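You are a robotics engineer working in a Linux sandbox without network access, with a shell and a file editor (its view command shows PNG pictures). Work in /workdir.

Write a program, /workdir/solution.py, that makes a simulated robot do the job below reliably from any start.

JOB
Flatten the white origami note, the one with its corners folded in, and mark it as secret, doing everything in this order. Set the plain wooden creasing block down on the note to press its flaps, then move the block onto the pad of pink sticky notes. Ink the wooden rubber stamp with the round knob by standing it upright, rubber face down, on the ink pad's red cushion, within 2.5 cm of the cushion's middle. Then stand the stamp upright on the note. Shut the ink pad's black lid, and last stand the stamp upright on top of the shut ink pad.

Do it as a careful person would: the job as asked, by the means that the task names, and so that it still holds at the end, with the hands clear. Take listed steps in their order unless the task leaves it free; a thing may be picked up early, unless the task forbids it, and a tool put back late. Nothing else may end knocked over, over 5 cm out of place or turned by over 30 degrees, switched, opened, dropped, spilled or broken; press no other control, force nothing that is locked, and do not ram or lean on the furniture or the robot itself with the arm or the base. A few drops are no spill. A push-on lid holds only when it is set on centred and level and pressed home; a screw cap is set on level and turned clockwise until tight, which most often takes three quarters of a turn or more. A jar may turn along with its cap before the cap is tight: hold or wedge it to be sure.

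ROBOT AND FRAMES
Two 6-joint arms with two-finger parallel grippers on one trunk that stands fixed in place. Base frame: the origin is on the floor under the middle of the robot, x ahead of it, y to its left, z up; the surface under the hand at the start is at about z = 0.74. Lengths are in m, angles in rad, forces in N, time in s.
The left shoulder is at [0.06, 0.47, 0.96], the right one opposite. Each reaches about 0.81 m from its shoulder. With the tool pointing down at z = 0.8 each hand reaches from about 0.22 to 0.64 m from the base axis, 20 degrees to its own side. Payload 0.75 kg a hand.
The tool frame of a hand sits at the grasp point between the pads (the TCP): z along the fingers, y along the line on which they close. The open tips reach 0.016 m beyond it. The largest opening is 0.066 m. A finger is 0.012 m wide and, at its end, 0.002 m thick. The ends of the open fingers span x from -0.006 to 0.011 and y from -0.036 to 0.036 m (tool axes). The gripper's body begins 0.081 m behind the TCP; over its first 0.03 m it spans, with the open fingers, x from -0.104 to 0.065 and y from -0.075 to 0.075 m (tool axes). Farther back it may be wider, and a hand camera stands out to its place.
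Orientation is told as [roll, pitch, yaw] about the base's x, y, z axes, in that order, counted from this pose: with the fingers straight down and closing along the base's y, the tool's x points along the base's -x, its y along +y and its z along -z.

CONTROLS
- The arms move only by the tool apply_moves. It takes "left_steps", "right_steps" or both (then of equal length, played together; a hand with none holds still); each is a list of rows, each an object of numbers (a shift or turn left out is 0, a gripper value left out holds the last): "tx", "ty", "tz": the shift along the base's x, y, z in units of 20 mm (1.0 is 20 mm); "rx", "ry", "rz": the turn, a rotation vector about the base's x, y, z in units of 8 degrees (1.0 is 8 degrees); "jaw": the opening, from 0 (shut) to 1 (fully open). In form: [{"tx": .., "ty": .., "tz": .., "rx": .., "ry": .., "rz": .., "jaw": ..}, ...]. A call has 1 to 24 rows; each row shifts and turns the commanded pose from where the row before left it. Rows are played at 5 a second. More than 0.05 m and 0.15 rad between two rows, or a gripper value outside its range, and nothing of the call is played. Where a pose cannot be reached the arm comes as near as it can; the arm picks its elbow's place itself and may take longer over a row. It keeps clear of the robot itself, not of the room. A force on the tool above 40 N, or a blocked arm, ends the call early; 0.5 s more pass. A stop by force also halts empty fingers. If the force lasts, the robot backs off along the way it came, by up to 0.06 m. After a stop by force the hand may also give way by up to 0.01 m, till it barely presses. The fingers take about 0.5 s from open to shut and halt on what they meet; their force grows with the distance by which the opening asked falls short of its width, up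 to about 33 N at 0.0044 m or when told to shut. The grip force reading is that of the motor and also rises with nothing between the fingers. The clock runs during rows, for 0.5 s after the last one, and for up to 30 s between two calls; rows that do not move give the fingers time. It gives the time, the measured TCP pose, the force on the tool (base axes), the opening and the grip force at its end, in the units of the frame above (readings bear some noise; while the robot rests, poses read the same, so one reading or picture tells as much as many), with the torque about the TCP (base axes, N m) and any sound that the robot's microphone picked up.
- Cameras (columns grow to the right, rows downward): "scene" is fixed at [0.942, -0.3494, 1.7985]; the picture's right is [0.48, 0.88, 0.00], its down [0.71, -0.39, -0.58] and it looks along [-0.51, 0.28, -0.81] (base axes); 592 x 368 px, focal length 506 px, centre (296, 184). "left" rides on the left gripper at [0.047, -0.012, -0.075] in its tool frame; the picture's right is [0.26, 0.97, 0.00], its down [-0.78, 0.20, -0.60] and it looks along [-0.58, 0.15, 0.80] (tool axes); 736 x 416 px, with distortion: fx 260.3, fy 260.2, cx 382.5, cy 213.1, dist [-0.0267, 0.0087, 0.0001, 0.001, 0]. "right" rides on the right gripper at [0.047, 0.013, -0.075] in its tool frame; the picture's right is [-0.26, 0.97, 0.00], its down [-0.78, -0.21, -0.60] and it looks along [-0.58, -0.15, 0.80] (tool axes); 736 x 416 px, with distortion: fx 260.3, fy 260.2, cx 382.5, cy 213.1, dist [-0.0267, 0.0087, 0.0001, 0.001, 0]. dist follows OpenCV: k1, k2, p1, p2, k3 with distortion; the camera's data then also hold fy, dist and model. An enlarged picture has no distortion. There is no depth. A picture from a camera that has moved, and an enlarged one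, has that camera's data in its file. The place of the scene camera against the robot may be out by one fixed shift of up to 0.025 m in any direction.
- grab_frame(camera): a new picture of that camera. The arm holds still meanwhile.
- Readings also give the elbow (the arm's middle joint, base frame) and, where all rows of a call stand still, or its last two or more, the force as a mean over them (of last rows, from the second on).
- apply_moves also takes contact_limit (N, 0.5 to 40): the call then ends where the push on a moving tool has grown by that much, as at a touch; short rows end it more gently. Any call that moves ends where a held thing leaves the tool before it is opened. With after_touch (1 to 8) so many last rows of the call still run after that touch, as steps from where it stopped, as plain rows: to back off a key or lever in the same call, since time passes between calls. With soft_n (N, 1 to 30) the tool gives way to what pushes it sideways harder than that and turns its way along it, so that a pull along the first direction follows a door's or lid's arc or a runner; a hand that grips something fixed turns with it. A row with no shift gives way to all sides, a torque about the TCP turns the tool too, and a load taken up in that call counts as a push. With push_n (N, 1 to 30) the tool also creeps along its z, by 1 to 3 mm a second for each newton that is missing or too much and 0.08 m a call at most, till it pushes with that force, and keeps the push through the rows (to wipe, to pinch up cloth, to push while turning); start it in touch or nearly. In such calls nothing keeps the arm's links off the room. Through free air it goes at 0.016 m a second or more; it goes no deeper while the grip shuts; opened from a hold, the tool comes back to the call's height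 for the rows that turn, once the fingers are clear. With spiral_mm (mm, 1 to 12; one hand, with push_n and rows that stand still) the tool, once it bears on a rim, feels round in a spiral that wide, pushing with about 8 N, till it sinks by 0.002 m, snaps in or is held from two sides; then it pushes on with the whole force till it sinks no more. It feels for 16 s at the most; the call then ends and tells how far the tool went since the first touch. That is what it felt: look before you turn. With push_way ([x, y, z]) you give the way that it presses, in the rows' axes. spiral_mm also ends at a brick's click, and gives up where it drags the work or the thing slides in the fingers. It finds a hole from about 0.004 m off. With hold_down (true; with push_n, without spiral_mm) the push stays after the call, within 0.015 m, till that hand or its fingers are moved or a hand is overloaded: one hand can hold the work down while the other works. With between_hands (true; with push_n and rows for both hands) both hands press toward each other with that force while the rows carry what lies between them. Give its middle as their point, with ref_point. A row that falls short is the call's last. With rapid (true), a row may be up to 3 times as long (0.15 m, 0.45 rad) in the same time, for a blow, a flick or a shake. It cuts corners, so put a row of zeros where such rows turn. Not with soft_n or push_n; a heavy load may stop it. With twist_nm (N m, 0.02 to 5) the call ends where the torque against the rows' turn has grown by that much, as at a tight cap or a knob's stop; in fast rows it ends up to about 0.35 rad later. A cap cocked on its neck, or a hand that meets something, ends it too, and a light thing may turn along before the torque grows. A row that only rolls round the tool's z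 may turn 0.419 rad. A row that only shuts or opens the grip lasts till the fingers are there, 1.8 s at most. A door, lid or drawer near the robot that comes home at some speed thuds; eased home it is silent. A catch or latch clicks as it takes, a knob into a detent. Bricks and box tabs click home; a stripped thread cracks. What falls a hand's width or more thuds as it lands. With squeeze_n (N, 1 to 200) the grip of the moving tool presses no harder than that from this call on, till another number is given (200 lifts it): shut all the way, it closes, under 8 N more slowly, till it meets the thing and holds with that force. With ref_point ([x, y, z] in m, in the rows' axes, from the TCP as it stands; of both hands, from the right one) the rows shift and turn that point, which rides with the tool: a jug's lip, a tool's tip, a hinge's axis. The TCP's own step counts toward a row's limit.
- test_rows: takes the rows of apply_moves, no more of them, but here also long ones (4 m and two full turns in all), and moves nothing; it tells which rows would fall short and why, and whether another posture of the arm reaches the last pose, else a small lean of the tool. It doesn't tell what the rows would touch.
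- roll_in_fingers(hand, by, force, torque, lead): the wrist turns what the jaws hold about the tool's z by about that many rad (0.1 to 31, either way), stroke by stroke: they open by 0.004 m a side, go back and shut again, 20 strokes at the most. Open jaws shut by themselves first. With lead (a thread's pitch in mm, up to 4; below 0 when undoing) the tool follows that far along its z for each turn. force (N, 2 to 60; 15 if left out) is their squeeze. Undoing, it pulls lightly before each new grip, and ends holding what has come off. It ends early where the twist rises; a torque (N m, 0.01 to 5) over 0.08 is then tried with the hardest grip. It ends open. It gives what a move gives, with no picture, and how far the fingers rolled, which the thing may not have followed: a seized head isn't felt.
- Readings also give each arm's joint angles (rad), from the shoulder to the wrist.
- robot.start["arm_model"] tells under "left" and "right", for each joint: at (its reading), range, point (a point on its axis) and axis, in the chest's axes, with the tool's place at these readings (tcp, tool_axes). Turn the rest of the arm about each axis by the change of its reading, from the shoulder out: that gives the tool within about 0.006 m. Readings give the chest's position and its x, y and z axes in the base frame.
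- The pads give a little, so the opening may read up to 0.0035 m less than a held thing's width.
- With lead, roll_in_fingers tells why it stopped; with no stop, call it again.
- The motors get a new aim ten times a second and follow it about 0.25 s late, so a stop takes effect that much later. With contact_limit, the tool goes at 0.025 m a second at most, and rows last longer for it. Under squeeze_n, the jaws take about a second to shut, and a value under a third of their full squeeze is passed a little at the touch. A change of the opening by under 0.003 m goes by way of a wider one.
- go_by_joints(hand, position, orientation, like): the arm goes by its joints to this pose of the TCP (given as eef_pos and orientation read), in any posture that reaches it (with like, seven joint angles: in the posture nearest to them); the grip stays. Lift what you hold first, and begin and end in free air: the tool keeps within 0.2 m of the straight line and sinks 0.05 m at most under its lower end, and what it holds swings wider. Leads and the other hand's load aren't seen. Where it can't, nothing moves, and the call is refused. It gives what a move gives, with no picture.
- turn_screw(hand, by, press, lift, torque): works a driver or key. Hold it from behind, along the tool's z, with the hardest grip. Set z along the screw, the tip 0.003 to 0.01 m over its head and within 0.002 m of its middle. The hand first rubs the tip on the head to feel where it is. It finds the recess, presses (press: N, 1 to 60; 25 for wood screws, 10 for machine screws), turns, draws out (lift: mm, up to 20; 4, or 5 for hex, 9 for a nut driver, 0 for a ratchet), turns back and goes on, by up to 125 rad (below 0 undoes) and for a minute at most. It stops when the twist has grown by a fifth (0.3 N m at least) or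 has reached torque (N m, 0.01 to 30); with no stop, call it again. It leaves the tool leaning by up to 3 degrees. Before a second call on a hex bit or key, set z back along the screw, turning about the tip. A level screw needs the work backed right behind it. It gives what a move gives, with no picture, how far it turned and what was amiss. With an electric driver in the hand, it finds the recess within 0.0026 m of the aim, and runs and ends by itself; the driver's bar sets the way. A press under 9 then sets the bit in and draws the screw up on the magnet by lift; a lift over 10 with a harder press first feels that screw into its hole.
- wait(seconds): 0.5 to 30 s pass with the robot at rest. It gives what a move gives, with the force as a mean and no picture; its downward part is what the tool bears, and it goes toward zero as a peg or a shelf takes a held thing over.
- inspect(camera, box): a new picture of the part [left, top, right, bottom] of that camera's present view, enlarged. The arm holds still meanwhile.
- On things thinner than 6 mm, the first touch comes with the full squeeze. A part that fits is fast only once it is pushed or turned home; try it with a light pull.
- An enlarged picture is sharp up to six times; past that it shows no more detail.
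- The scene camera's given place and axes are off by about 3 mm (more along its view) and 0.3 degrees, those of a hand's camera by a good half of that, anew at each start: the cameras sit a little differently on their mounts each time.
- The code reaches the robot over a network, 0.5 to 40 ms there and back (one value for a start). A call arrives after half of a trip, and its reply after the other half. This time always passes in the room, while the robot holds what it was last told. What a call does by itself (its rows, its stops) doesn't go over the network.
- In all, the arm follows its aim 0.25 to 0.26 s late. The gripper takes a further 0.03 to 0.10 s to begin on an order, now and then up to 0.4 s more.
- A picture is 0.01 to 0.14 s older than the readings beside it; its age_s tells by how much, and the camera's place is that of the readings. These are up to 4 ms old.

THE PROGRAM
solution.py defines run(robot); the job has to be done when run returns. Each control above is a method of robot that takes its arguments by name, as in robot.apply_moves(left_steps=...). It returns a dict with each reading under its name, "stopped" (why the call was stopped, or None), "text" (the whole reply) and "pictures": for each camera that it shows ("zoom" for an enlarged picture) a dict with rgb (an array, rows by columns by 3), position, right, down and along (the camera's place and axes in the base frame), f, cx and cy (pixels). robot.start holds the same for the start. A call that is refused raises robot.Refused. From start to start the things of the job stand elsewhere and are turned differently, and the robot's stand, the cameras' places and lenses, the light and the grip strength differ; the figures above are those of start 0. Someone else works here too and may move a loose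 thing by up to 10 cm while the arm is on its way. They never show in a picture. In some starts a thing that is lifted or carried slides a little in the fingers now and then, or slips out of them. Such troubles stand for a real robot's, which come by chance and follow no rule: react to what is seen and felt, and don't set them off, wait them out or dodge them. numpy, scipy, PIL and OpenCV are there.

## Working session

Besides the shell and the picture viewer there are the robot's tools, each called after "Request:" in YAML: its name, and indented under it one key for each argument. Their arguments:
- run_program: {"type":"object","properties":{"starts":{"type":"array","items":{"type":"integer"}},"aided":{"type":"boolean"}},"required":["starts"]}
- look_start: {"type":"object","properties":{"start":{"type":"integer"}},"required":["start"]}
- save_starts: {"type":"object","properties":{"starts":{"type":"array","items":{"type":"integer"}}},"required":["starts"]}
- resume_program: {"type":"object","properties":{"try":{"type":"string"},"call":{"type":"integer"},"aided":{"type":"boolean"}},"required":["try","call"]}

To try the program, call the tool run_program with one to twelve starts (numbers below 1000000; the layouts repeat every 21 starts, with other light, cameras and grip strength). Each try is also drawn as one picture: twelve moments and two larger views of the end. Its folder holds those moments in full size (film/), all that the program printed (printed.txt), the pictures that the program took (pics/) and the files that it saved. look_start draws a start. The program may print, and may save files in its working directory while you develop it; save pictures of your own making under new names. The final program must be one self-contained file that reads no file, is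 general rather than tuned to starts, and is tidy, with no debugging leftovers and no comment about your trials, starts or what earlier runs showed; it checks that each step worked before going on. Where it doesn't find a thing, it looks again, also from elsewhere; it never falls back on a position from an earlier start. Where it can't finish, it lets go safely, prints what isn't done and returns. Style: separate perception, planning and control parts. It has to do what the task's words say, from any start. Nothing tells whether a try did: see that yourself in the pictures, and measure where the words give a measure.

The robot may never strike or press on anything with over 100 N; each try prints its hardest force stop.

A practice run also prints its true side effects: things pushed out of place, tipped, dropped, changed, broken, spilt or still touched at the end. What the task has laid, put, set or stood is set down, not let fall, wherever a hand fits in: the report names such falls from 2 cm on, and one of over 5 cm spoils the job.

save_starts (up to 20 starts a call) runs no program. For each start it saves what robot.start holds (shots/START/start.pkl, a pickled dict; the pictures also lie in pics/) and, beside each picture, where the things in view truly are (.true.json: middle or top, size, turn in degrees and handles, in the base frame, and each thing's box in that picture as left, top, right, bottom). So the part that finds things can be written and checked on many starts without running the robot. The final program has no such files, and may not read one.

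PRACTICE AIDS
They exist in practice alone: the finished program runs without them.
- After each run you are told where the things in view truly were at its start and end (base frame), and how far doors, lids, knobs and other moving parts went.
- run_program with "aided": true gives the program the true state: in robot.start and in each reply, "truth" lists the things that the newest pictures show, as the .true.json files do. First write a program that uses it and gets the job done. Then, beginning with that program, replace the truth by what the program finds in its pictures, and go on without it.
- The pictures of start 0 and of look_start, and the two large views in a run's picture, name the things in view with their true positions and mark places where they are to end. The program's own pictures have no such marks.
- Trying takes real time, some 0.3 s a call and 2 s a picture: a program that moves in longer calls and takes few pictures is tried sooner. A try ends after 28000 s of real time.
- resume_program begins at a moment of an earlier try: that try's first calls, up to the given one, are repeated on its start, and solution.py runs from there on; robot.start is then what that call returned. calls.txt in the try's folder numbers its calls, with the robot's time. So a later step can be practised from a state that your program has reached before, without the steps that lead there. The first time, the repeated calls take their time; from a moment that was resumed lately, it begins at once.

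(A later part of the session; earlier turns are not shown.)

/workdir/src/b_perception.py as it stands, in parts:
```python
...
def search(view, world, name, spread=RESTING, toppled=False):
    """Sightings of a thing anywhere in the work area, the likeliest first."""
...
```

View /workdir/dev/v/ver.png

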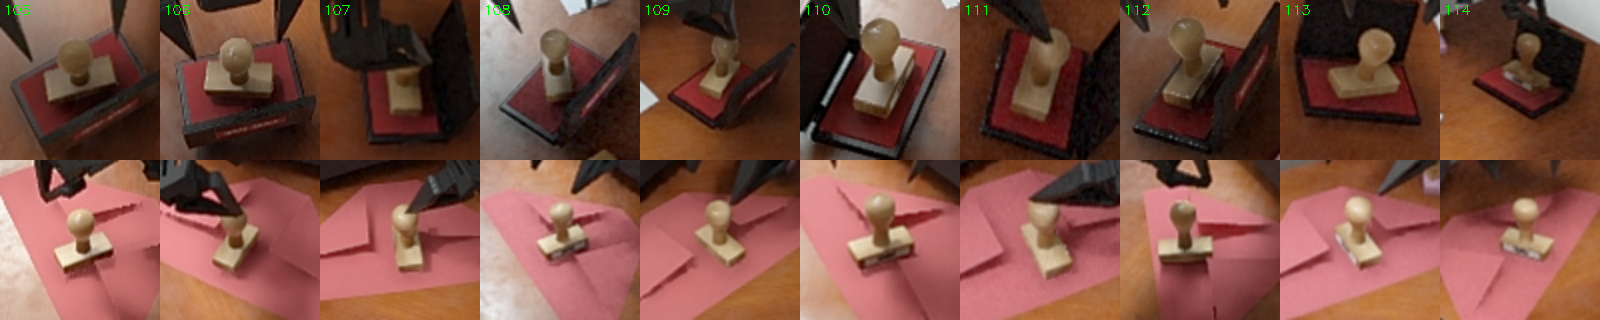

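View /workdir/dev/v/m1.png

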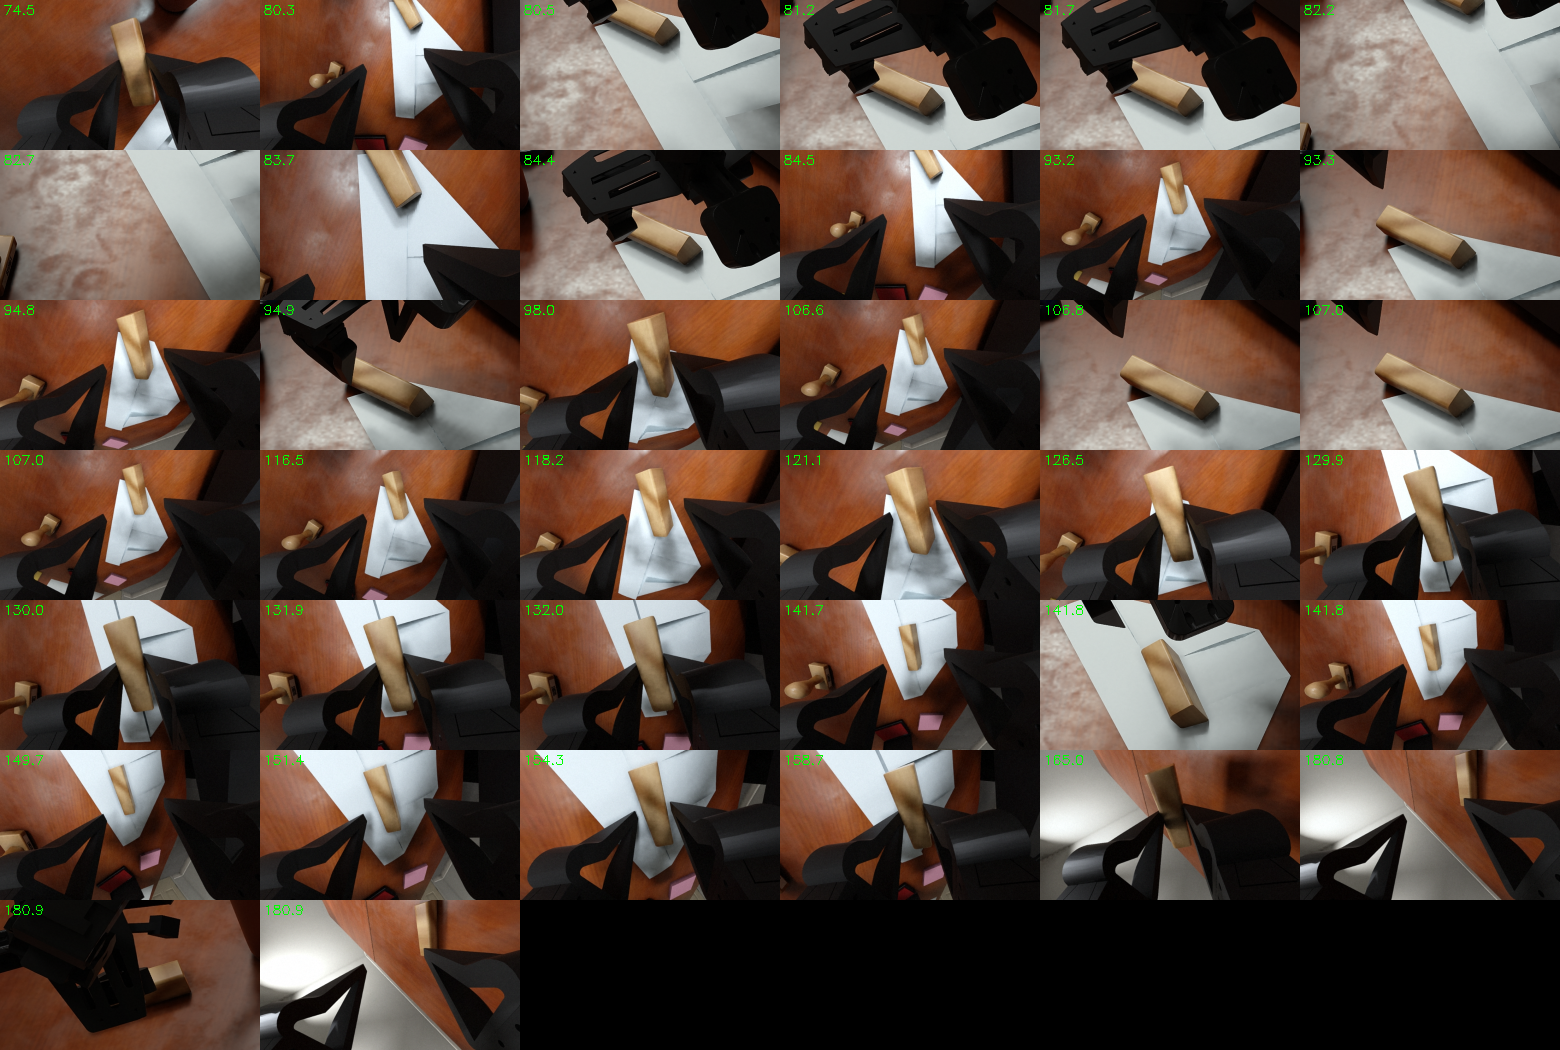

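Request:
run_program:
  starts: [115,116,117,118,119,120,121,122,123,124,125]

```text
start 115: the program ran to its end; ended at 286 s after 225 calls; force stops 0; side effects: none; picture: runs/030_start115/film.png
truly, at the start (base frame, m): creasing block middle [0.371, -0.31, 0.752], turned 120.0 degrees; folded note middle [0.248, -0.135, 0.744], its own corners [[0.261, -0.103, 0.761], [0.244, -0.169, 0.76], [0.221, -0.272, 0.752], [0.291, -0.002, 0.751]], 58% lying open; sticky notes middle [0.381, 0.08, 0.745], turned 55.0 degrees; rubber stamp middle [0.537, -0.18, 0.777], turned -135.0 degrees; ink pad middle [0.492, -0.051, 0.746], turned -7.0 degrees; ink pad lid middle [0.499, -0.001, 0.784], turned to 100.1 degrees (shut 0.0, open 178.0); pencil middle [0.331, -0.417, 0.827], turned -134.0 degrees; colored pencil middle [0.326, -0.422, 0.826], turned -135.0 degrees; colored pencil middle [0.32, -0.428, 0.827], turned -136.0 degrees; pencil pot middle [0.313, -0.409, 0.788], turned -135.0 degrees; eraser middle [0.283, -0.443, 0.749], turned -79.0 degrees; tape spool middle [0.263, -0.491, 0.784], turned -65.0 degrees; tape roll middle [0.261, -0.487, 0.783], turned -65.0 degrees; tape dispenser middle [0.262, -0.49, 0.768], turned -65.0 degrees; pen cap middle [0.215, -0.486, 0.745], turned 157.0 degrees; letter sheet middle [0.597, 0.286, 0.74], its own corners [[0.566, 0.46, 0.74], [0.421, 0.3, 0.74], [0.629, 0.113, 0.74], [0.773, 0.273, 0.74]], 100% lying open
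truly, at the end (base frame, m): creasing block middle [0.381, 0.081, 0.762], turned -154.0 degrees; folded note middle [0.256, -0.139, 0.744], its own corners [[0.27, -0.107, 0.761], [0.251, -0.173, 0.76], [0.225, -0.275, 0.751], [0.304, -0.007, 0.751]], 58% lying open; sticky notes middle [0.381, 0.08, 0.745], turned 55.0 degrees; rubber stamp middle [0.492, -0.05, 0.794], turned -141.0 degrees; ink pad middle [0.493, -0.051, 0.746], turned -7.0 degrees; ink pad lid middle [0.493, -0.051, 0.755], turned to -0.0 degrees (shut 0.0, open 178.0); pencil middle [0.331, -0.417, 0.827], turned -134.0 degrees; colored pencil middle [0.32, -0.428, 0.827], turned -136.0 degrees; colored pencil middle [0.326, -0.422, 0.826], turned -135.0 degrees; pencil pot middle [0.313, -0.409, 0.788], turned -135.0 degrees; tape spool middle [0.263, -0.491, 0.784], turned -65.0 degrees; tape roll middle [0.261, -0.487, 0.783], turned -65.0 degrees; eraser middle [0.283, -0.443, 0.749], turned -79.0 degrees; tape dispenser middle [0.262, -0.49, 0.768], turned -65.0 degrees; pen cap middle [0.215, -0.486, 0.745], turned 157.0 degrees; black pen middle [0.192, -0.54, 0.745], turned 157.0 degrees
truly, parts that move: ink pad lid turns from 0 (shut) to 178 (open) degrees: 100.1 at the start, -0 to 100.2 on the way, -0 at the end; crayon case lid turns from 0 (shut) to 115 (open) degrees: -0 at the start, -0 to -0 on the way, -0 at the end; hole punch lever turns from 0 (shut) to 27 (open) degrees: -0 at the start, -0 to -0 on the way, -0 at the end

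start 116: the program ran to its end; ended at 274 s after 240 calls; force stops 0; side effects: none; picture: runs/030_start116/film.png
truly, at the start (base frame, m): creasing block middle [0.342, -0.338, 0.752], turned -61.0 degrees; folded note middle [0.248, -0.135, 0.744], its own corners [[0.261, -0.103, 0.761], [0.244, -0.169, 0.76], [0.221, -0.272, 0.752], [0.291, -0.002, 0.751]], 58% lying open; sticky notes middle [0.31, 0.154, 0.745], turned -66.0 degrees; rubber stamp middle [0.549, -0.24, 0.777], turned -135.0 degrees; ink pad middle [0.499, 0.047, 0.746], turned 164.0 degrees; ink pad lid middle [0.485, -0.001, 0.784], turned to 100.1 degrees (shut 0.0, open 178.0); pencil middle [0.331, -0.417, 0.827], turned -134.0 degrees; colored pencil middle [0.325, -0.423, 0.826], turned -135.0 degrees; colored pencil middle [0.32, -0.428, 0.827], turned -136.0 degrees; pencil pot middle [0.312, -0.41, 0.788], turned -135.0 degrees; letter sheet middle [0.598, 0.286, 0.74], its own corners [[0.566, 0.46, 0.74], [0.421, 0.3, 0.74], [0.629, 0.113, 0.74], [0.774, 0.273, 0.74]], 100% lying open; eraser middle [0.283, -0.443, 0.749], turned -79.0 degrees; tape spool middle [0.263, -0.491, 0.784], turned -65.0 degrees; tape roll middle [0.261, -0.487, 0.783], turned -65.0 degrees; tape dispenser middle [0.262, -0.49, 0.768], turned -65.0 degrees; ruler middle [0.754, 0.158, 0.741], turned -133.0 degrees
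truly, at the end (base frame, m): creasing block middle [0.307, 0.15, 0.762], turned -111.0 degrees; folded note middle [0.248, -0.132, 0.744], its own corners [[0.261, -0.1, 0.761], [0.243, -0.166, 0.76], [0.221, -0.27, 0.751], [0.291, 0.001, 0.751]], 59% lying open; sticky notes middle [0.31, 0.154, 0.745], turned -66.0 degrees; rubber stamp middle [0.499, 0.046, 0.794], turned -17.0 degrees; ink pad middle [0.5, 0.047, 0.746], turned 164.0 degrees; ink pad lid middle [0.5, 0.047, 0.755], turned to -0.0 degrees (shut 0.0, open 178.0); pencil middle [0.331, -0.417, 0.827], turned -134.0 degrees; colored pencil middle [0.32, -0.428, 0.827], turned -136.0 degrees; colored pencil middle [0.325, -0.423, 0.826], turned -135.0 degrees; pencil pot middle [0.312, -0.41, 0.788], turned -135.0 degrees; tape roll middle [0.261, -0.487, 0.783], turned -65.0 degrees; eraser middle [0.283, -0.443, 0.749], turned -79.0 degrees; tape dispenser middle [0.262, -0.49, 0.768], turned -65.0 degrees; black pen middle [0.192, -0.54, 0.745], turned 157.0 degrees; used-up tape core middle [0.202, -0.654, 0.749], turned -135.0 degrees; letter sheet middle [0.598, 0.286, 0.74], its own corners [[0.566, 0.46, 0.74], [0.421, 0.3, 0.74], [0.629, 0.113, 0.74], [0.774, 0.273, 0.74]], 100% lying open
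truly, parts that move: ink pad lid turns from 0 (shut) to 178 (open) degrees: 100.1 at the start, -0 to 100.1 on the way, -0 at the end; crayon case lid turns from 0 (shut) to 115 (open) degrees: -0 at the start, -0 to -0 on the way, -0 at the end; hole punch lever turns from 0 (shut) to 27 (open) degrees: -0 at the start, -0 to -0 on the way, -0 at the end; embosser lever turns from 0 (shut) to 18 (open) degrees: -0 at the start, -0 to -0 on the way, -0 at the end

start 117: the program ran to its end; ended at 389 s after 316 calls; force stops 0; side effects: none; picture: runs/030_start117/film.png
truly, at the start (base frame, m): creasing block middle [0.419, -0.304, 0.752], turned -172.0 degrees; folded note middle [0.283, -0.17, 0.744], its own corners [[0.296, -0.138, 0.761], [0.279, -0.204, 0.76], [0.257, -0.308, 0.752], [0.327, -0.037, 0.751]], 58% lying open; sticky notes middle [0.45, 0.125, 0.745], turned -89.0 degrees; rubber stamp middle [0.506, -0.262, 0.777], turned -135.0 degrees; ink pad middle [0.499, -0.009, 0.746], turned 21.0 degrees; ink pad lid middle [0.48, 0.038, 0.784], turned to 100.1 degrees (shut 0.0, open 178.0); pencil middle [0.367, -0.452, 0.827], turned -134.0 degrees; colored pencil middle [0.361, -0.458, 0.826], turned -135.0 degrees; colored pencil middle [0.355, -0.463, 0.827], turned -136.0 degrees; pencil pot middle [0.348, -0.445, 0.788], turned -135.0 degrees; eraser middle [0.319, -0.478, 0.749], turned -79.0 degrees; tape spool middle [0.298, -0.526, 0.784], turned -65.0 degrees; tape roll middle [0.296, -0.522, 0.783], turned -65.0 degrees; tape dispenser middle [0.297, -0.525, 0.768], turned -65.0 degrees; letter sheet middle [0.633, 0.251, 0.74], its own corners [[0.601, 0.425, 0.74], [0.457, 0.264, 0.74], [0.664,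 0.077, 0.74], [0.809, 0.238, 0.74]], 100% lying open; pen cap middle [0.251, -0.521, 0.745], turned 157.0 degrees
truly, at the end (base frame, m): creasing block middle [0.452, 0.122, 0.762], turned -103.0 degrees; folded note middle [0.286, -0.168, 0.744], its own corners [[0.299, -0.136, 0.761], [0.282, -0.202, 0.76], [0.259, -0.305, 0.752], [0.331, -0.035, 0.751]], 58% lying open; sticky notes middle [0.45, 0.124, 0.745], turned -89.0 degrees; rubber stamp middle [0.498, -0.01, 0.794], turned -129.0 degrees; ink pad middle [0.5, -0.009, 0.746], turned 22.0 degrees; ink pad lid middle [0.5, -0.01, 0.755], turned to -0.0 degrees (shut 0.0, open 178.0); pencil middle [0.367, -0.452, 0.827], turned -134.0 degrees; colored pencil middle [0.355, -0.463, 0.827], turned -136.0 degrees; colored pencil middle [0.361, -0.458, 0.826], turned -135.0 degrees; pencil pot middle [0.348, -0.445, 0.788], turned -135.0 degrees; tape spool middle [0.298, -0.526, 0.784], turned -65.0 degrees; tape roll middle [0.296, -0.522, 0.783], turned -65.0 degrees; eraser middle [0.319, -0.478, 0.749], turned -79.0 degrees; tape dispenser middle [0.297, -0.525, 0.768], turned -65.0 degrees; pen cap middle [0.251, -0.521, 0.745], turned 157.0 degrees; black pen middle [0.228, -0.575, 0.745], turned 157.0 degrees
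truly, parts that move: ink pad lid turns from 0 (shut) to 178 (open) degrees: 100.1 at the start, -0 to 100.2 on the way, -0 at the end; crayon case lid turns from 0 (shut) to 115 (open) degrees: -0 at the start, -0 to -0 on the way, -0 at the end; hole punch lever turns from 0 (shut) to 27 (open) degrees: -0 at the start, -0 to -0 on the way, -0 at the end
Trying again, as this grip does not reach the sticky notes.
Trying again, as apply_moves was refused: row 1 steps farther than a row can; nothing moved.

start 118: the program ran to its end; ended at 282 s after 241 calls; force stops 0; side effects: none; picture: runs/030_start118/film.png
truly, at the start (base frame, m): creasing block middle [0.423, -0.361, 0.752], turned -112.0 degrees; folded note middle [0.248, -0.135, 0.744], its own corners [[0.261, -0.103, 0.761], [0.244, -0.169, 0.76], [0.221, -0.272, 0.752], [0.291, -0.002, 0.751]], 58% lying open; sticky notes middle [0.266, 0.136, 0.745], turned 31.0 degrees; rubber stamp middle [0.484, -0.224, 0.777], turned -135.0 degrees; ink pad middle [0.515, 0.011, 0.746], turned -46.0 degrees; ink pad lid middle [0.551, 0.046, 0.784], turned to 100.1 degrees (shut 0.0, open 178.0); pencil middle [0.331, -0.417, 0.827], turned -134.0 degrees; colored pencil middle [0.326, -0.422, 0.826], turned -135.0 degrees; colored pencil middle [0.32, -0.428, 0.827], turned -136.0 degrees; pencil pot middle [0.313, -0.409, 0.788], turned -135.0 degrees; eraser middle [0.283, -0.443, 0.749], turned -79.0 degrees; tape spool middle [0.263, -0.491, 0.784], turned -65.0 degrees; tape roll middle [0.261, -0.487, 0.783], turned -65.0 degrees; tape dispenser middle [0.262, -0.49, 0.768], turned -65.0 degrees; letter sheet middle [0.597, 0.286, 0.74], its own corners [[0.566, 0.46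, 0.74], [0.421, 0.3, 0.74], [0.629, 0.113, 0.74], [0.773, 0.273, 0.74]], 100% lying open; pen cap middle [0.215, -0.486, 0.745], turned 157.0 degrees
truly, at the end (base frame, m): creasing block middle [0.27, 0.131, 0.762], turned -104.0 degrees; folded note middle [0.249, -0.135, 0.744], its own corners [[0.262, -0.103, 0.761], [0.244, -0.169, 0.76], [0.219, -0.272, 0.751], [0.296, -0.003, 0.751]], 58% lying open; sticky notes middle [0.266, 0.135, 0.745], turned 31.0 degrees; rubber stamp middle [0.518, 0.009, 0.794], turned -14.0 degrees; ink pad middle [0.516, 0.009, 0.746], turned -45.0 degrees; ink pad lid middle [0.516, 0.009, 0.755], turned to -0.0 degrees (shut 0.0, open 178.0); pencil middle [0.331, -0.417, 0.827], turned -134.0 degrees; colored pencil middle [0.32, -0.428, 0.827], turned -136.0 degrees; colored pencil middle [0.326, -0.422, 0.826], turned -135.0 degrees; pencil pot middle [0.313, -0.409, 0.788], turned -135.0 degrees; tape spool middle [0.263, -0.491, 0.784], turned -65.0 degrees; tape roll middle [0.261, -0.487, 0.783], turned -65.0 degrees; eraser middle [0.283, -0.443, 0.749], turned -79.0 degrees; tape dispenser middle [0.262, -0.49, 0.768], turned -65.0 degrees; pen cap middle [0.215, -0.486, 0.745], turned 157.0 degrees; black pen middle [0.192, -0.54, 0.745], turned 157.0 degrees
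truly, parts that move: ink pad lid turns from 0 (shut) to 178 (open) degrees: 100.1 at the start, -0 to 100.1 on the way, -0 at the end; crayon case lid turns from 0 (shut) to 115 (open) degrees: -0 at the start, -0 to -0 on the way, -0 at the end; hole punch lever turns from 0 (shut) to 27 (open) degrees: -0 at the start, -0 to -0 on the way, -0 at the end; embosser lever turns from 0 (shut) to 18 (open) degrees: -0 at the start, -0 to -0 on the way, -0 at the end

start 119: the program ran to its end; ended at 276 s after 252 calls; force stops 0; side effects: none; picture: runs/030_start119/film.png
truly, at the start (base frame, m): creasing block middle [0.468, -0.312, 0.752], turned -140.0 degrees; folded note middle [0.283, -0.1, 0.744], its own corners [[0.296, -0.067, 0.761], [0.279, -0.134, 0.76], [0.257, -0.237, 0.752], [0.327, 0.033, 0.751]], 58% lying open; sticky notes middle [0.355, 0.147, 0.745], turned -11.0 degrees; rubber stamp middle [0.506, -0.108, 0.777], turned -135.0 degrees; ink pad middle [0.5, 0.104, 0.746], turned -93.0 degrees; ink pad lid middle [0.55, 0.101, 0.784], turned to 100.1 degrees (shut 0.0, open 178.0); pencil middle [0.367, -0.381, 0.827], turned -134.0 degrees; colored pencil middle [0.361, -0.387, 0.826], turned -135.0 degrees; colored pencil middle [0.355, -0.393, 0.827], turned -136.0 degrees; pencil pot middle [0.348, -0.374, 0.788], turned -135.0 degrees; eraser middle [0.319, -0.407, 0.749], turned -79.0 degrees; tape spool middle [0.298, -0.455, 0.784], turned -65.0 degrees; tape roll middle [0.296, -0.451, 0.783], turned -65.0 degrees; tape dispenser middle [0.297, -0.455, 0.768], turned -65.0 degrees; pen cap middle [0.251, -0.45, 0.745], turned 157.0 degrees; black pen middle [0.228, -0.504, 0.745], turned 157.0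 degrees
truly, at the end (base frame, m): creasing block middle [0.354, 0.142, 0.762], turned -115.0 degrees; folded note middle [0.284, -0.101, 0.744], its own corners [[0.298, -0.069, 0.761], [0.278, -0.135, 0.76], [0.251, -0.237, 0.751], [0.333, 0.03, 0.751]], 58% lying open; sticky notes middle [0.355, 0.147, 0.745], turned -11.0 degrees; rubber stamp middle [0.5, 0.108, 0.794], turned 163.0 degrees; ink pad middle [0.499, 0.105, 0.746], turned -93.0 degrees; ink pad lid middle [0.499, 0.105, 0.755], turned to -0.0 degrees (shut 0.0, open 178.0); colored pencil middle [0.355, -0.393, 0.827], turned -136.0 degrees; colored pencil middle [0.361, -0.387, 0.826], turned -135.0 degrees; pencil middle [0.367, -0.381, 0.827], turned -134.0 degrees; pencil pot middle [0.348, -0.374, 0.788], turned -135.0 degrees; tape spool middle [0.298, -0.455, 0.784], turned -65.0 degrees; tape roll middle [0.296, -0.451, 0.783], turned -65.0 degrees; tape dispenser middle [0.297, -0.455, 0.768], turned -65.0 degrees; eraser middle [0.319, -0.407, 0.749], turned -79.0 degrees; black pen middle [0.228, -0.504, 0.745], turned 157.0 degrees; letter sheet middle [0.633, 0.322, 0.74], its own corners [[0.601, 0.496, 0.74], [0.457, 0.335, 0.74], [0.664, 0.148, 0.74], [0.809, 0.309, 0.74]], 100% lying open
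truly, parts that move: ink pad lid turns from 0 (shut) to 178 (open) degrees: 100.1 at the start, -0 to 100.3 on the way, -0 at the end; crayon case lid turns from 0 (shut) to 115 (open) degrees: -0 at the start, -0 to -0 on the way, -0 at the end; hole punch lever turns from 0 (shut) to 27 (open) degrees: -0 at the start, -0 to -0 on the way, -0 at the end

start 120: the program ran to its end; ended at 271 s after 246 calls; force stops 0; side effects: none; picture: runs/030_start120/film.png
truly, at the start (base frame, m): creasing block middle [0.409, -0.209, 0.752], turned 17.0 degrees; folded note middle [0.319, -0.064, 0.744], its own corners [[0.331, -0.032, 0.761], [0.314, -0.098, 0.76], [0.292, -0.202, 0.752], [0.362, 0.069, 0.751]], 58% lying open; sticky notes middle [0.332, 0.202, 0.745], turned -141.0 degrees; rubber stamp middle [0.511, -0.184, 0.777], turned -135.0 degrees; ink pad middle [0.54, 0.066, 0.746], turned 27.0 degrees; ink pad lid middle [0.517, 0.111, 0.784], turned to 100.1 degrees (shut 0.0, open 178.0); pencil middle [0.402, -0.346, 0.827], turned -134.0 degrees; colored pencil middle [0.396, -0.352, 0.826], turned -135.0 degrees; colored pencil middle [0.39, -0.357, 0.827], turned -136.0 degrees; pencil pot middle [0.383, -0.339, 0.788], turned -135.0 degrees; eraser middle [0.354, -0.372, 0.749], turned -79.0 degrees; tape spool middle [0.333, -0.42, 0.784], turned -65.0 degrees; tape roll middle [0.331, -0.416, 0.783], turned -65.0 degrees; tape dispenser middle [0.332, -0.419, 0.768], turned -65.0 degrees; pen cap middle [0.286, -0.415, 0.745], turned 157.0 degrees; letter sheet middle [0.668, 0.357, 0.74], its own corners [[0.637, 0.531, 0.74], [0.492, 0.37, 0.74], [0.7, 0.183, 0.74], [0.844, 0.344, 0.74]], 100% lying open
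truly, at the end (base frame, m): creasing block middle [0.334, 0.202, 0.762], turned 69.0 degrees; folded note middle [0.318, -0.057, 0.744], its own corners [[0.332, -0.025, 0.761], [0.313, -0.091, 0.76], [0.288, -0.193, 0.751], [0.365, 0.075, 0.751]], 58% lying open; sticky notes middle [0.333, 0.202, 0.745], turned -141.0 degrees; rubber stamp middle [0.543, 0.066, 0.794], turned -168.0 degrees; ink pad middle [0.544, 0.065, 0.746], turned 27.0 degrees; ink pad lid middle [0.544, 0.065, 0.755], turned to -0.0 degrees (shut 0.0, open 178.0); colored pencil middle [0.39, -0.357, 0.827], turned -136.0 degrees; colored pencil middle [0.396, -0.352, 0.826], turned -135.0 degrees; pencil middle [0.402, -0.346, 0.827], turned -134.0 degrees; tape spool middle [0.333, -0.42, 0.784], turned -65.0 degrees; tape roll middle [0.331, -0.416, 0.783], turned -65.0 degrees; pencil pot middle [0.383, -0.339, 0.788], turned -135.0 degrees; tape dispenser middle [0.332, -0.419, 0.768], turned -65.0 degrees; eraser middle [0.354, -0.372, 0.749], turned -79.0 degrees; pen cap middle [0.286, -0.415, 0.745], turned 157.0 degrees; black pen middle [0.263, -0.469, 0.745], turned 157.0 degrees
truly, parts that move: ink pad lid turns from 0 (shut) to 178 (open) degrees: 100.1 at the start, -0 to 100.2 on the way, -0 at the end; hole punch lever turns from 0 (shut) to 27 (open) degrees: -0 at the start, -0 to -0 on the way, -0 at the end

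start 121: the program ran to its end; ended at 541 s after 497 calls; force stops 2, the hardest at 40 N; side effects: creasing block tipped; picture: runs/030_start121/film.png
truly, at the start (base frame, m): creasing block middle [0.484, -0.252, 0.752], turned 49.0 degrees; folded note middle [0.283, -0.17, 0.744], its own corners [[0.296, -0.138, 0.761], [0.279, -0.204, 0.76], [0.257, -0.308, 0.752], [0.327, -0.037, 0.751]], 58% lying open; sticky notes middle [0.474, 0.062, 0.745], turned -112.0 degrees; rubber stamp middle [0.547, -0.142, 0.777], turned -135.0 degrees; ink pad middle [0.576, -0.002, 0.746], turned -155.0 degrees; ink pad lid middle [0.598, -0.047, 0.784], turned to 100.1 degrees (shut 0.0, open 178.0); pencil middle [0.367, -0.452, 0.827], turned -134.0 degrees; colored pencil middle [0.361, -0.458, 0.826], turned -135.0 degrees; colored pencil middle [0.355, -0.463, 0.827], turned -136.0 degrees; pencil pot middle [0.348, -0.445, 0.788], turned -135.0 degrees; eraser middle [0.319, -0.478, 0.749], turned -79.0 degrees; tape spool middle [0.298, -0.526, 0.784], turned -65.0 degrees; tape roll middle [0.296, -0.522, 0.783], turned -65.0 degrees; tape dispenser middle [0.297, -0.525, 0.768], turned -65.0 degrees; letter sheet middle [0.633, 0.251, 0.74], its own corners [[0.601, 0.425, 0.74], [0.457, 0.264, 0.74], [0.664, 0.077, 0.74], [0.809, 0.238, 0.74]], 100% lying open; pen cap middle [0.251, -0.521, 0.745], turned 157.0 degrees
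truly, at the end (base frame, m): creasing block middle [0.467, 0.084, 0.762], turned 158.0 degrees; folded note middle [0.284, -0.165, 0.744], its own corners [[0.295, -0.132, 0.761], [0.281, -0.199, 0.76], [0.264, -0.303, 0.752], [0.32, -0.03, 0.751]], 59% lying open; sticky notes middle [0.469, 0.077, 0.745], turned -113.0 degrees; rubber stamp middle [0.576, 0.0, 0.794], turned 24.0 degrees; ink pad middle [0.577, 0.002, 0.746], turned -156.0 degrees; ink pad lid middle [0.577, 0.002, 0.755], turned to -0.0 degrees (shut 0.0, open 178.0); colored pencil middle [0.355, -0.463, 0.827], turned -136.0 degrees; colored pencil middle [0.361, -0.458, 0.826], turned -135.0 degrees; pencil middle [0.367, -0.452, 0.827], turned -134.0 degrees; tape spool middle [0.298, -0.526, 0.784], turned -65.0 degrees; tape roll middle [0.296, -0.522, 0.783], turned -65.0 degrees; tape dispenser middle [0.297, -0.525, 0.768], turned -65.0 degrees; pencil pot middle [0.348, -0.445, 0.788], turned -135.0 degrees; eraser middle [0.319, -0.478, 0.749], turned -79.0 degrees; used-up tape core middle [0.237, -0.689, 0.749], turned -135.0 degrees; letter sheet middle [0.633, 0.251, 0.74], its own corners [[0.601, 0.425, 0.74], [0.457, 0.264, 0.74], [0.664, 0.077, 0.74], [0.809, 0.238, 0.74]], 100% lying open
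truly, parts that move: ink pad lid turns from 0 (shut) to 178 (open) degrees: 100.1 at the start, -0 to 100.2 on the way, -0 at the end; crayon case lid turns from 0 (shut) to 115 (open) degrees: -0 at the start, -0 to -0 on the way, -0 at the end; hole punch lever turns from 0 (shut) to 27 (open) degrees: -0 at the start, -0 to -0 on the way, -0 at the end; embosser lever turns from 0 (shut) to 18 (open) degrees: -0 at the start, -0 to -0 on the way, -0 at the end
Trying again, as the creasing block has moved.
Trying again, as the creasing block is not held properly.
Trying again, as a move was stopped in row 4 (right hand): the held thing left the tool.
Trying again, as the creasing block is not held properly.
Trying again, as the creasing block has moved.
Trying again, as the left hand falls short of where it should go.
Trying again, as the left hand falls short of where it should go.
Trying again, as a move was stopped in row 4 (left hand): the force on the tool passed its limit at 40 N (the readings are from after the stop).
Trying again, as the left hand falls short of where it should go.
Trying again, as a move was stopped in row 5 (left hand): the force on the tool passed its limit at 40 N (the readings are from after the stop).

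start 122: the program ran to its end; ended at 270 s after 234 calls; force stops 0; side effects: none; picture: runs/030_start122/film.png
truly, at the start (base frame, m): creasing block middle [0.464, -0.287, 0.752], turned 177.0 degrees; folded note middle [0.319, -0.064, 0.744], its own corners [[0.331, -0.032, 0.761], [0.314, -0.098, 0.76], [0.292, -0.202, 0.752], [0.362, 0.069, 0.751]], 58% lying open; sticky notes middle [0.349, 0.19, 0.745], turned 89.0 degrees; rubber stamp middle [0.584, -0.163, 0.777], turned -135.0 degrees; ink pad middle [0.559, 0.046, 0.746], turned -30.0 degrees; ink pad lid middle [0.584, 0.089, 0.784], turned to 100.1 degrees (shut 0.0, open 178.0); pencil middle [0.402, -0.346, 0.827], turned -134.0 degrees; colored pencil middle [0.396, -0.352, 0.826], turned -135.0 degrees; colored pencil middle [0.39, -0.357, 0.827], turned -136.0 degrees; pencil pot middle [0.383, -0.339, 0.788], turned -135.0 degrees; eraser middle [0.354, -0.372, 0.749], turned -79.0 degrees; tape spool middle [0.333, -0.42, 0.784], turned -65.0 degrees; tape roll middle [0.331, -0.416, 0.783], turned -65.0 degrees; tape dispenser middle [0.332, -0.419, 0.768], turned -65.0 degrees; pen cap middle [0.286, -0.415, 0.745], turned 157.0 degrees; black pen middle [0.263, -0.469, 0.745], turned 157.0 degrees
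truly, at the end (base frame, m): creasing block middle [0.348, 0.187, 0.762], turned -105.0 degrees; folded note middle [0.319, -0.061, 0.744], its own corners [[0.331, -0.029, 0.761], [0.315, -0.096, 0.76], [0.293, -0.199, 0.752], [0.362, 0.072, 0.751]], 58% lying open; sticky notes middle [0.349, 0.189, 0.745], turned 89.0 degrees; rubber stamp middle [0.556, 0.046, 0.794], turned -14.0 degrees; ink pad middle [0.561, 0.046, 0.746], turned -29.0 degrees; ink pad lid middle [0.56, 0.045, 0.755], turned to -0.0 degrees (shut 0.0, open 178.0); colored pencil middle [0.39, -0.357, 0.827], turned -136.0 degrees; colored pencil middle [0.396, -0.352, 0.826], turned -135.0 degrees; pencil middle [0.402, -0.346, 0.827], turned -134.0 degrees; tape spool middle [0.333, -0.42, 0.784], turned -65.0 degrees; tape roll middle [0.331, -0.416, 0.783], turned -65.0 degrees; pencil pot middle [0.383, -0.339, 0.788], turned -135.0 degrees; tape dispenser middle [0.332, -0.419, 0.768], turned -65.0 degrees; eraser middle [0.354, -0.372, 0.749], turned -79.0 degrees; pen cap middle [0.286, -0.415, 0.745], turned 157.0 degrees; black pen middle [0.263, -0.469, 0.745], turned 157.0 degrees
truly, parts that move: ink pad lid turns from 0 (shut) to 178 (open) degrees: 100.1 at the start, -0 to 100.1 on the way, -0 at the end; crayon case lid turns from 0 (shut) to 115 (open) degrees: -0 at the start, -0 to -0 on the way, -0 at the end; hole punch lever turns from 0 (shut) to 27 (open) degrees: -0 at the start, -0 to -0 on the way, -0 at the end

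start 123: the program ran to its end; ended at 273 s after 239 calls; force stops 0; side effects: none; picture: runs/030_start123/film.png
truly, at the start (base frame, m): creasing block middle [0.419, -0.272, 0.752], turned -2.0 degrees; folded note middle [0.319, -0.135, 0.744], its own corners [[0.331, -0.103, 0.761], [0.314, -0.169, 0.76], [0.292, -0.272, 0.752], [0.362, -0.002, 0.751]], 58% lying open; sticky notes middle [0.411, 0.078, 0.745], turned -21.0 degrees; rubber stamp middle [0.538, -0.158, 0.777], turned -135.0 degrees; ink pad middle [0.584, -0.02, 0.746], turned -29.0 degrees; ink pad lid middle [0.608, 0.024, 0.784], turned to 100.1 degrees (shut 0.0, open 178.0); pencil middle [0.402, -0.417, 0.827], turned -134.0 degrees; colored pencil middle [0.396, -0.423, 0.826], turned -135.0 degrees; colored pencil middle [0.39, -0.428, 0.827], turned -136.0 degrees; pencil pot middle [0.383, -0.41, 0.788], turned -135.0 degrees; eraser middle [0.354, -0.443, 0.749], turned -79.0 degrees; tape spool middle [0.333, -0.491, 0.784], turned -65.0 degrees; tape roll middle [0.331, -0.487, 0.783], turned -65.0 degrees; tape dispenser middle [0.332, -0.49, 0.768], turned -65.0 degrees; pen cap middle [0.286, -0.486, 0.745], turned 157.0 degrees; black pen middle [0.263, -0.54, 0.745], turned 157.0 degrees
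truly, at the end (base frame, m): creasing block middle [0.414, 0.08, 0.762], turned -142.0 degrees; folded note middle [0.326, -0.142, 0.744], its own corners [[0.338, -0.11, 0.761], [0.323, -0.177, 0.76], [0.302, -0.28, 0.751], [0.367, -0.009, 0.751]], 58% lying open; sticky notes middle [0.411, 0.079, 0.745], turned -21.0 degrees; rubber stamp middle [0.585, -0.019, 0.794], turned -57.0 degrees; ink pad middle [0.585, -0.021, 0.746], turned -27.0 degrees; ink pad lid middle [0.585, -0.022, 0.755], turned to -0.0 degrees (shut 0.0, open 178.0); colored pencil middle [0.39, -0.428, 0.827], turned -136.0 degrees; colored pencil middle [0.396, -0.423, 0.826], turned -135.0 degrees; pencil middle [0.402, -0.417, 0.827], turned -134.0 degrees; pencil pot middle [0.383, -0.41, 0.788], turned -135.0 degrees; tape spool middle [0.333, -0.491, 0.784], turned -65.0 degrees; tape roll middle [0.331, -0.487, 0.783], turned -65.0 degrees; eraser middle [0.354, -0.443, 0.749], turned -79.0 degrees; tape dispenser middle [0.332, -0.49, 0.768], turned -65.0 degrees; pen cap middle [0.286, -0.486, 0.745], turned 157.0 degrees; black pen middle [0.263, -0.54, 0.745], turned 157.0 degrees
truly, parts that move: ink pad lid turns from 0 (shut) to 178 (open) degrees: 100.1 at the start, -0 to 100.3 on the way, -0 at the end; crayon case lid turns from 0 (shut) to 115 (open) degrees: -0 at the start, -0 to -0 on the way, -0 at the end; hole punch lever turns from 0 (shut) to 27 (open) degrees: -0 at the start, -0 to -0 on the way, -0 at the end; embosser lever turns from 0 (shut) to 18 (open) degrees: -0 at the start, -0 to -0 on the way, -0 at the end

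start 124: the program ran to its end; ended at 304 s after 260 calls; force stops 0; side effects: none; picture: runs/030_start124/film.png
truly, at the start (base frame, m): creasing block middle [0.416, -0.274, 0.752], turned 171.0 degrees; folded note middle [0.283, -0.1, 0.744], its own corners [[0.296, -0.067, 0.761], [0.279, -0.134, 0.76], [0.257, -0.237, 0.752], [0.327, 0.033, 0.751]], 58% lying open; sticky notes middle [0.356, 0.127, 0.745], turned 69.0 degrees; rubber stamp middle [0.494, -0.18, 0.777], turned -135.0 degrees; ink pad middle [0.485, 0.02, 0.746], turned 119.0 degrees; ink pad lid middle [0.441, -0.004, 0.784], turned to 100.1 degrees (shut 0.0, open 178.0); pencil middle [0.367, -0.381, 0.827], turned -134.0 degrees; colored pencil middle [0.361, -0.387, 0.826], turned -135.0 degrees; colored pencil middle [0.355, -0.393, 0.827], turned -136.0 degrees; pencil pot middle [0.348, -0.374, 0.788], turned -135.0 degrees; tape spool middle [0.298, -0.455, 0.784], turned -65.0 degrees; tape roll middle [0.296, -0.451, 0.783], turned -65.0 degrees; tape dispenser middle [0.297, -0.455, 0.768], turned -65.0 degrees
truly, at the end (base frame, m): creasing block middle [0.355, 0.126, 0.762], turned -111.0 degrees; folded note middle [0.277, -0.095, 0.744], its own corners [[0.289, -0.062, 0.761], [0.273, -0.129, 0.76], [0.253, -0.233, 0.751], [0.317, 0.039, 0.751]], 58% lying open; sticky notes middle [0.356, 0.127, 0.745], turned 69.0 degrees; rubber stamp middle [0.481, 0.02, 0.794], turned -17.0 degrees; ink pad middle [0.487, 0.02, 0.746], turned 120.0 degrees; ink pad lid middle [0.487, 0.021, 0.755], turned to -0.0 degrees (shut 0.0, open 178.0); tape roll middle [0.296, -0.451, 0.783], turned -65.0 degrees; colored pencil middle [0.355, -0.393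, 0.827], turned -136.0 degrees; colored pencil middle [0.361, -0.387, 0.826], turned -135.0 degrees; pencil middle [0.367, -0.381, 0.827], turned -134.0 degrees; tape dispenser middle [0.297, -0.455, 0.768], turned -65.0 degrees; used-up tape core middle [0.237, -0.619, 0.749], turned -135.0 degrees; pencil pot middle [0.348, -0.374, 0.788], turned -135.0 degrees; eraser middle [0.319, -0.407, 0.749], turned -79.0 degrees; letter sheet middle [0.633, 0.322, 0.74], its own corners [[0.601, 0.496, 0.74], [0.457, 0.335, 0.74], [0.664, 0.148, 0.74], [0.809, 0.309, 0.74]], 100% lying open
truly, parts that move: ink pad lid turns from 0 (shut) to 178 (open) degrees: 100.1 at the start, -0 to 100.3 on the way, -0 at the end; hole punch lever turns from 0 (shut) to 27 (open) degrees: -0 at the start, -0 to -0 on the way, -0 at the end; crayon case lid turns from 0 (shut) to 115 (open) degrees: -0 at the start, -0 to -0 on the way, -0 at the end

start 125: the program ran to its end; ended at 315 s after 292 calls; force stops 0; side effects: none; picture: runs/030_start125/film.png
truly, at the start (base frame, m): creasing block middle [0.474, -0.289, 0.752], turned -98.0 degrees; folded note middle [0.354, -0.1, 0.744], its own corners [[0.367, -0.068, 0.761], [0.35, -0.134, 0.76], [0.327, -0.237, 0.752], [0.398, 0.033, 0.751]], 58% lying open; sticky notes middle [0.438, 0.232, 0.745], turned 158.0 degrees; rubber stamp middle [0.582, -0.111, 0.777], turned -135.0 degrees; ink pad middle [0.584, 0.013, 0.746], turned 142.0 degrees; ink pad lid middle [0.553, -0.027, 0.784], turned to 100.1 degrees (shut 0.0, open 178.0); pencil middle [0.437, -0.381, 0.827], turned -134.0 degrees; colored pencil middle [0.432, -0.387, 0.826], turned -135.0 degrees; colored pencil middle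 [0.426, -0.393, 0.827], turned -136.0 degrees; pencil pot middle [0.419, -0.374, 0.788], turned -135.0 degrees; eraser middle [0.389, -0.407, 0.749], turned -79.0 degrees; tape spool middle [0.369, -0.455, 0.784], turned -65.0 degrees; tape roll middle [0.367, -0.451, 0.783], turned -65.0 degrees; tape dispenser middle [0.368, -0.455, 0.768], turned -65.0 degrees; pen cap middle [0.321, -0.45, 0.745], turned 157.0 degrees; black pen middle [0.298, -0.505, 0.745], turned 157.0 degrees
truly, at the end (base frame, m): creasing block middle [0.44, 0.234, 0.762], turned -97.0 degrees; folded note middle [0.354, -0.092, 0.744], its own corners [[0.367, -0.06, 0.761], [0.348, -0.126, 0.76], [0.323, -0.228, 0.752], [0.401, 0.04, 0.751]], 58% lying open; sticky notes middle [0.439, 0.232, 0.745], turned 158.0 degrees; rubber stamp middle [0.578, 0.01, 0.794], turned -9.0 degrees; ink pad middle [0.586, 0.013, 0.746], turned 141.0 degrees; ink pad lid middle [0.586, 0.013, 0.755], turned to -0.0 degrees (shut 0.0, open 178.0); colored pencil middle [0.426, -0.393, 0.827], turned -136.0 degrees; colored pencil middle [0.432, -0.387, 0.826], turned -135.0 degrees; pencil middle [0.437, -0.381, 0.827], turned -134.0 degrees; tape spool middle [0.369, -0.455, 0.784], turned -65.0 degrees; tape roll middle [0.367, -0.451, 0.783], turned -65.0 degrees; pencil pot middle [0.419, -0.374, 0.788], turned -135.0 degrees; tape dispenser middle [0.368, -0.455, 0.768], turned -65.0 degrees; eraser middle [0.389, -0.407, 0.749], turned -79.0 degrees; pen cap middle [0.321, -0.45, 0.745], turned 157.0 degrees; black pen middle [0.298, -0.505, 0.745], turned 157.0 degrees
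truly, parts that move: ink pad lid turns from 0 (shut) to 178 (open) degrees: 100.1 at the start, -0 to 100.2 on the way, -0 at the end; hole punch lever turns from 0 (shut) to 27 (open) degrees: -0 at the start, -0 to -0 on the way, -0 at the end; crayon case lid turns from 0 (shut) to 115 (open) degrees: -0 at the start, -0 to -0 on the way, -0 at the end
```

```bash
cd /workdir/dev; cat > upics.py <<'E'
# run t0 t1 [kinds regex] [cols] [width]: pictures of an unaided try -> v/m1.png
import glob,cv2,numpy as np,sys,re
a=sys.argv;r='/workdir/runs/'+a[1];kind=a[4] if len(a)>4 else 'left|right|zoom';n=int(a[5]) if len(a)>5 else 6;W=int(a[6]) if len(a)>6 else 260
pics=[p for p in sorted(glob.glob(r+'/pics/*.png')) if '/000_' not in p];k=0;t=[]
for l in open(r+'/calls.txt'):
    w=l.split()
    if w[-1] in('grab_frame','inspect'):
        if float(a[2])<float(w[1])<float(a[3]) and re.search(kind,pics[k].split('/')[-1]):
            im=cv2.resize(cv2.imread(pics[k]),(W,int(W*.58)),interpolation=cv2.INTER_AREA);im=(255*(im/255.)**.75).astype(np.uint8);cv2.putText(im,f'{w[1]} c{w[0]} {pics[k][-8:-4]}',(3,14),0,.45,(0,255,0),1);t.append(im)
        k+=1
t+=[t[0]*0]*(-len(t)%n)
cv2.imwrite('/workdir/dev/v/m1.png',np.vstack([np.hstack(t[i:i+n]) for i in range(0,len(t),n)]))
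E
python3 upics.py 030_start121 45 260 'left|right|zoom' 8 230; grep wait ../runs/030_start121/calls.txt | tr '\n' ' '
```

```text
94 117.5 s wait 130 157.6 s wait 173 201.3 s wait 222 242.3 s wait 282 308.5 s wait 486 533.5 s wait 
```

View /workdir/dev/v/m1.png

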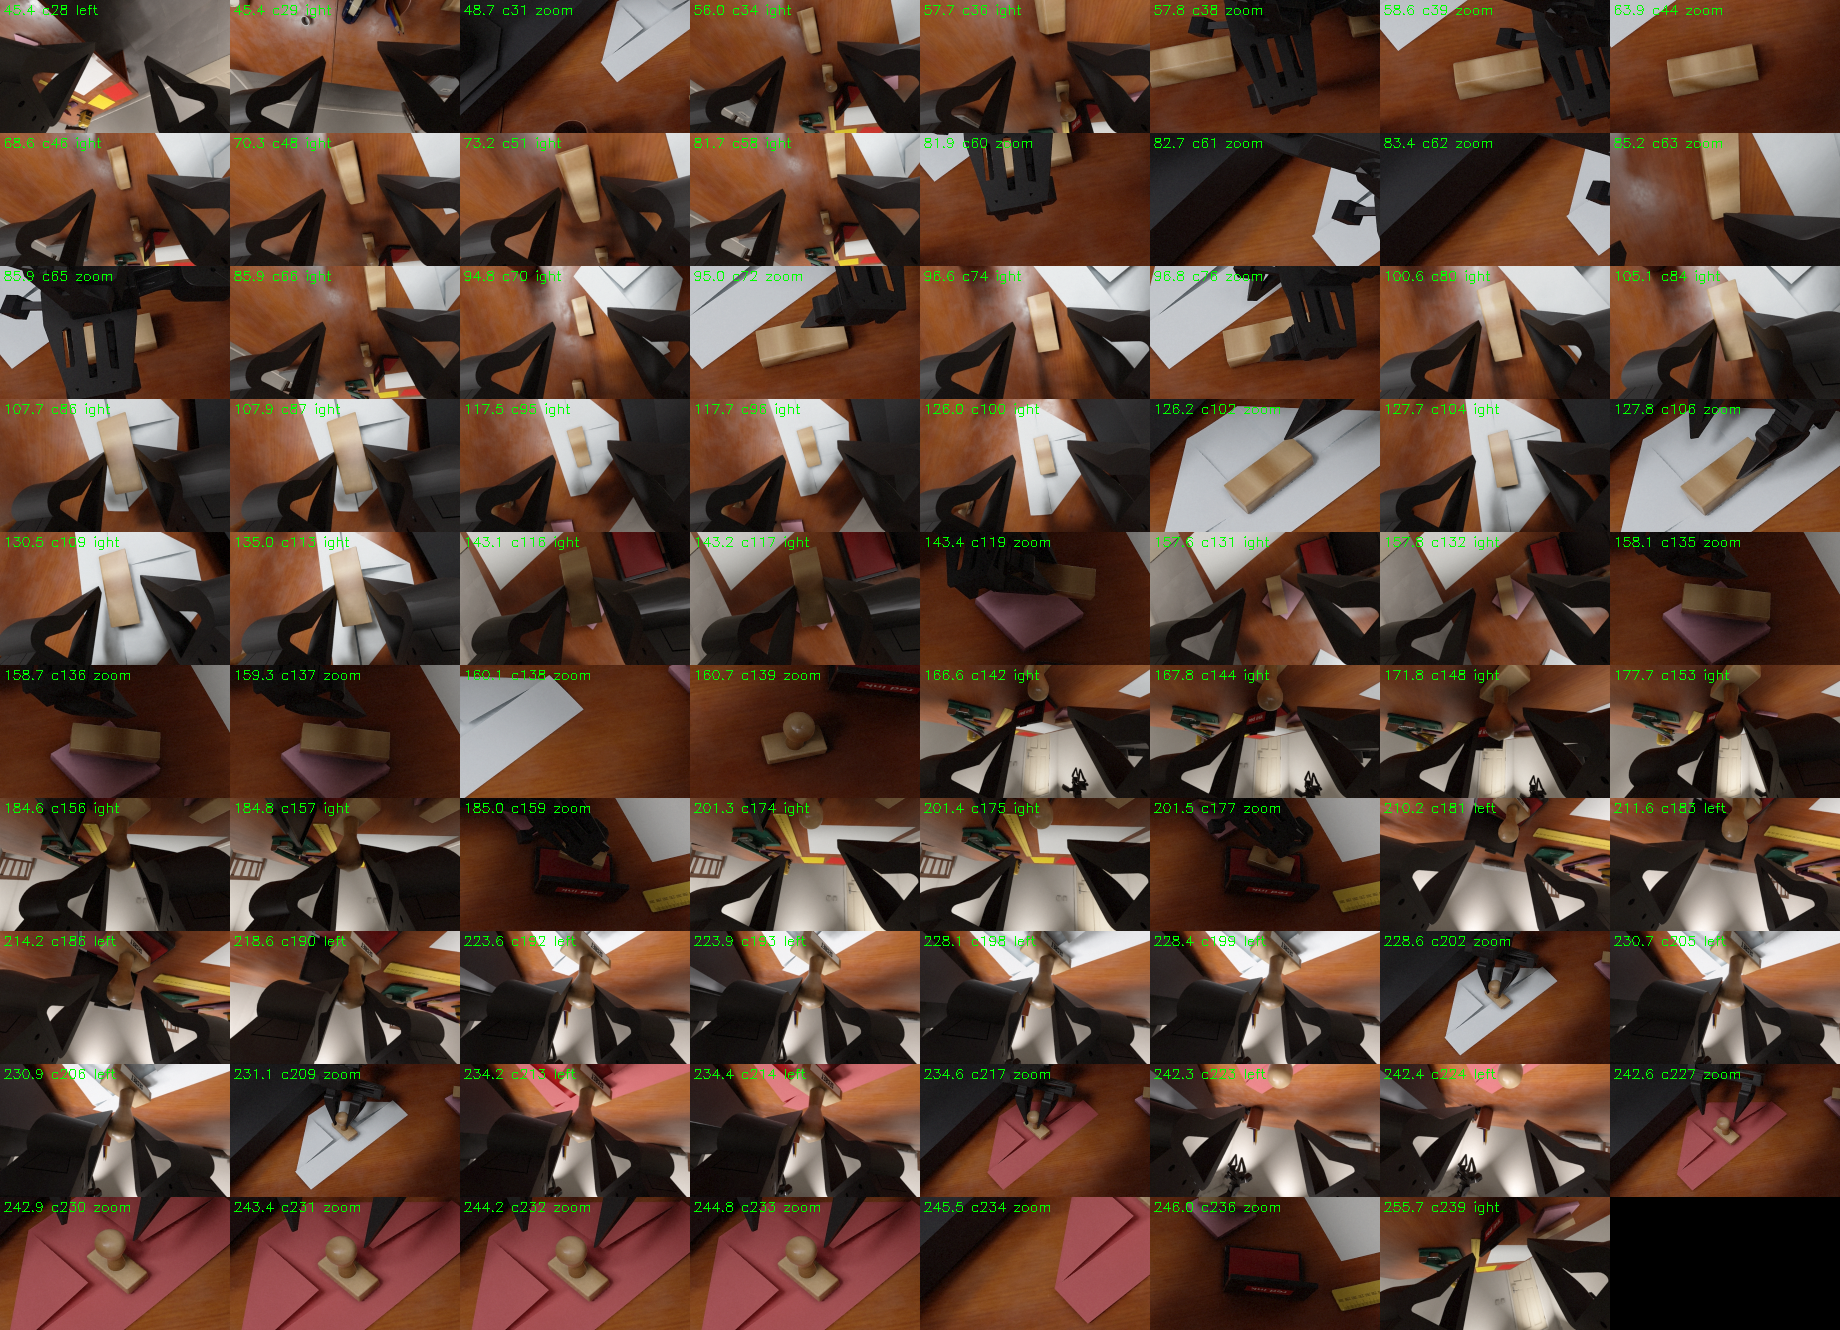

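```bash
cd /workdir/dev; sed -n 48,58p ../runs/030_start121/calls.txt | tr '\n' '|'; python3 upics.py 030_start121 62 82 'left|right|zoom' 3 520; cp v/m1.png v/m2.png; python3 upics.py 030_start121 310 440 'left|right|zoom' 9 200
```

```text
48 70.3 s grab_frame|49 71.5 s apply_moves|50 73.2 s apply_moves|51 73.2 s grab_frame|52 74.6 s apply_moves|53 75.9 s apply_moves|54 77.6 s apply_moves|55 78.7 s apply_moves|56 80.2 s apply_moves|57 81.7 s apply_moves|58 81.7 s grab_frame|
```

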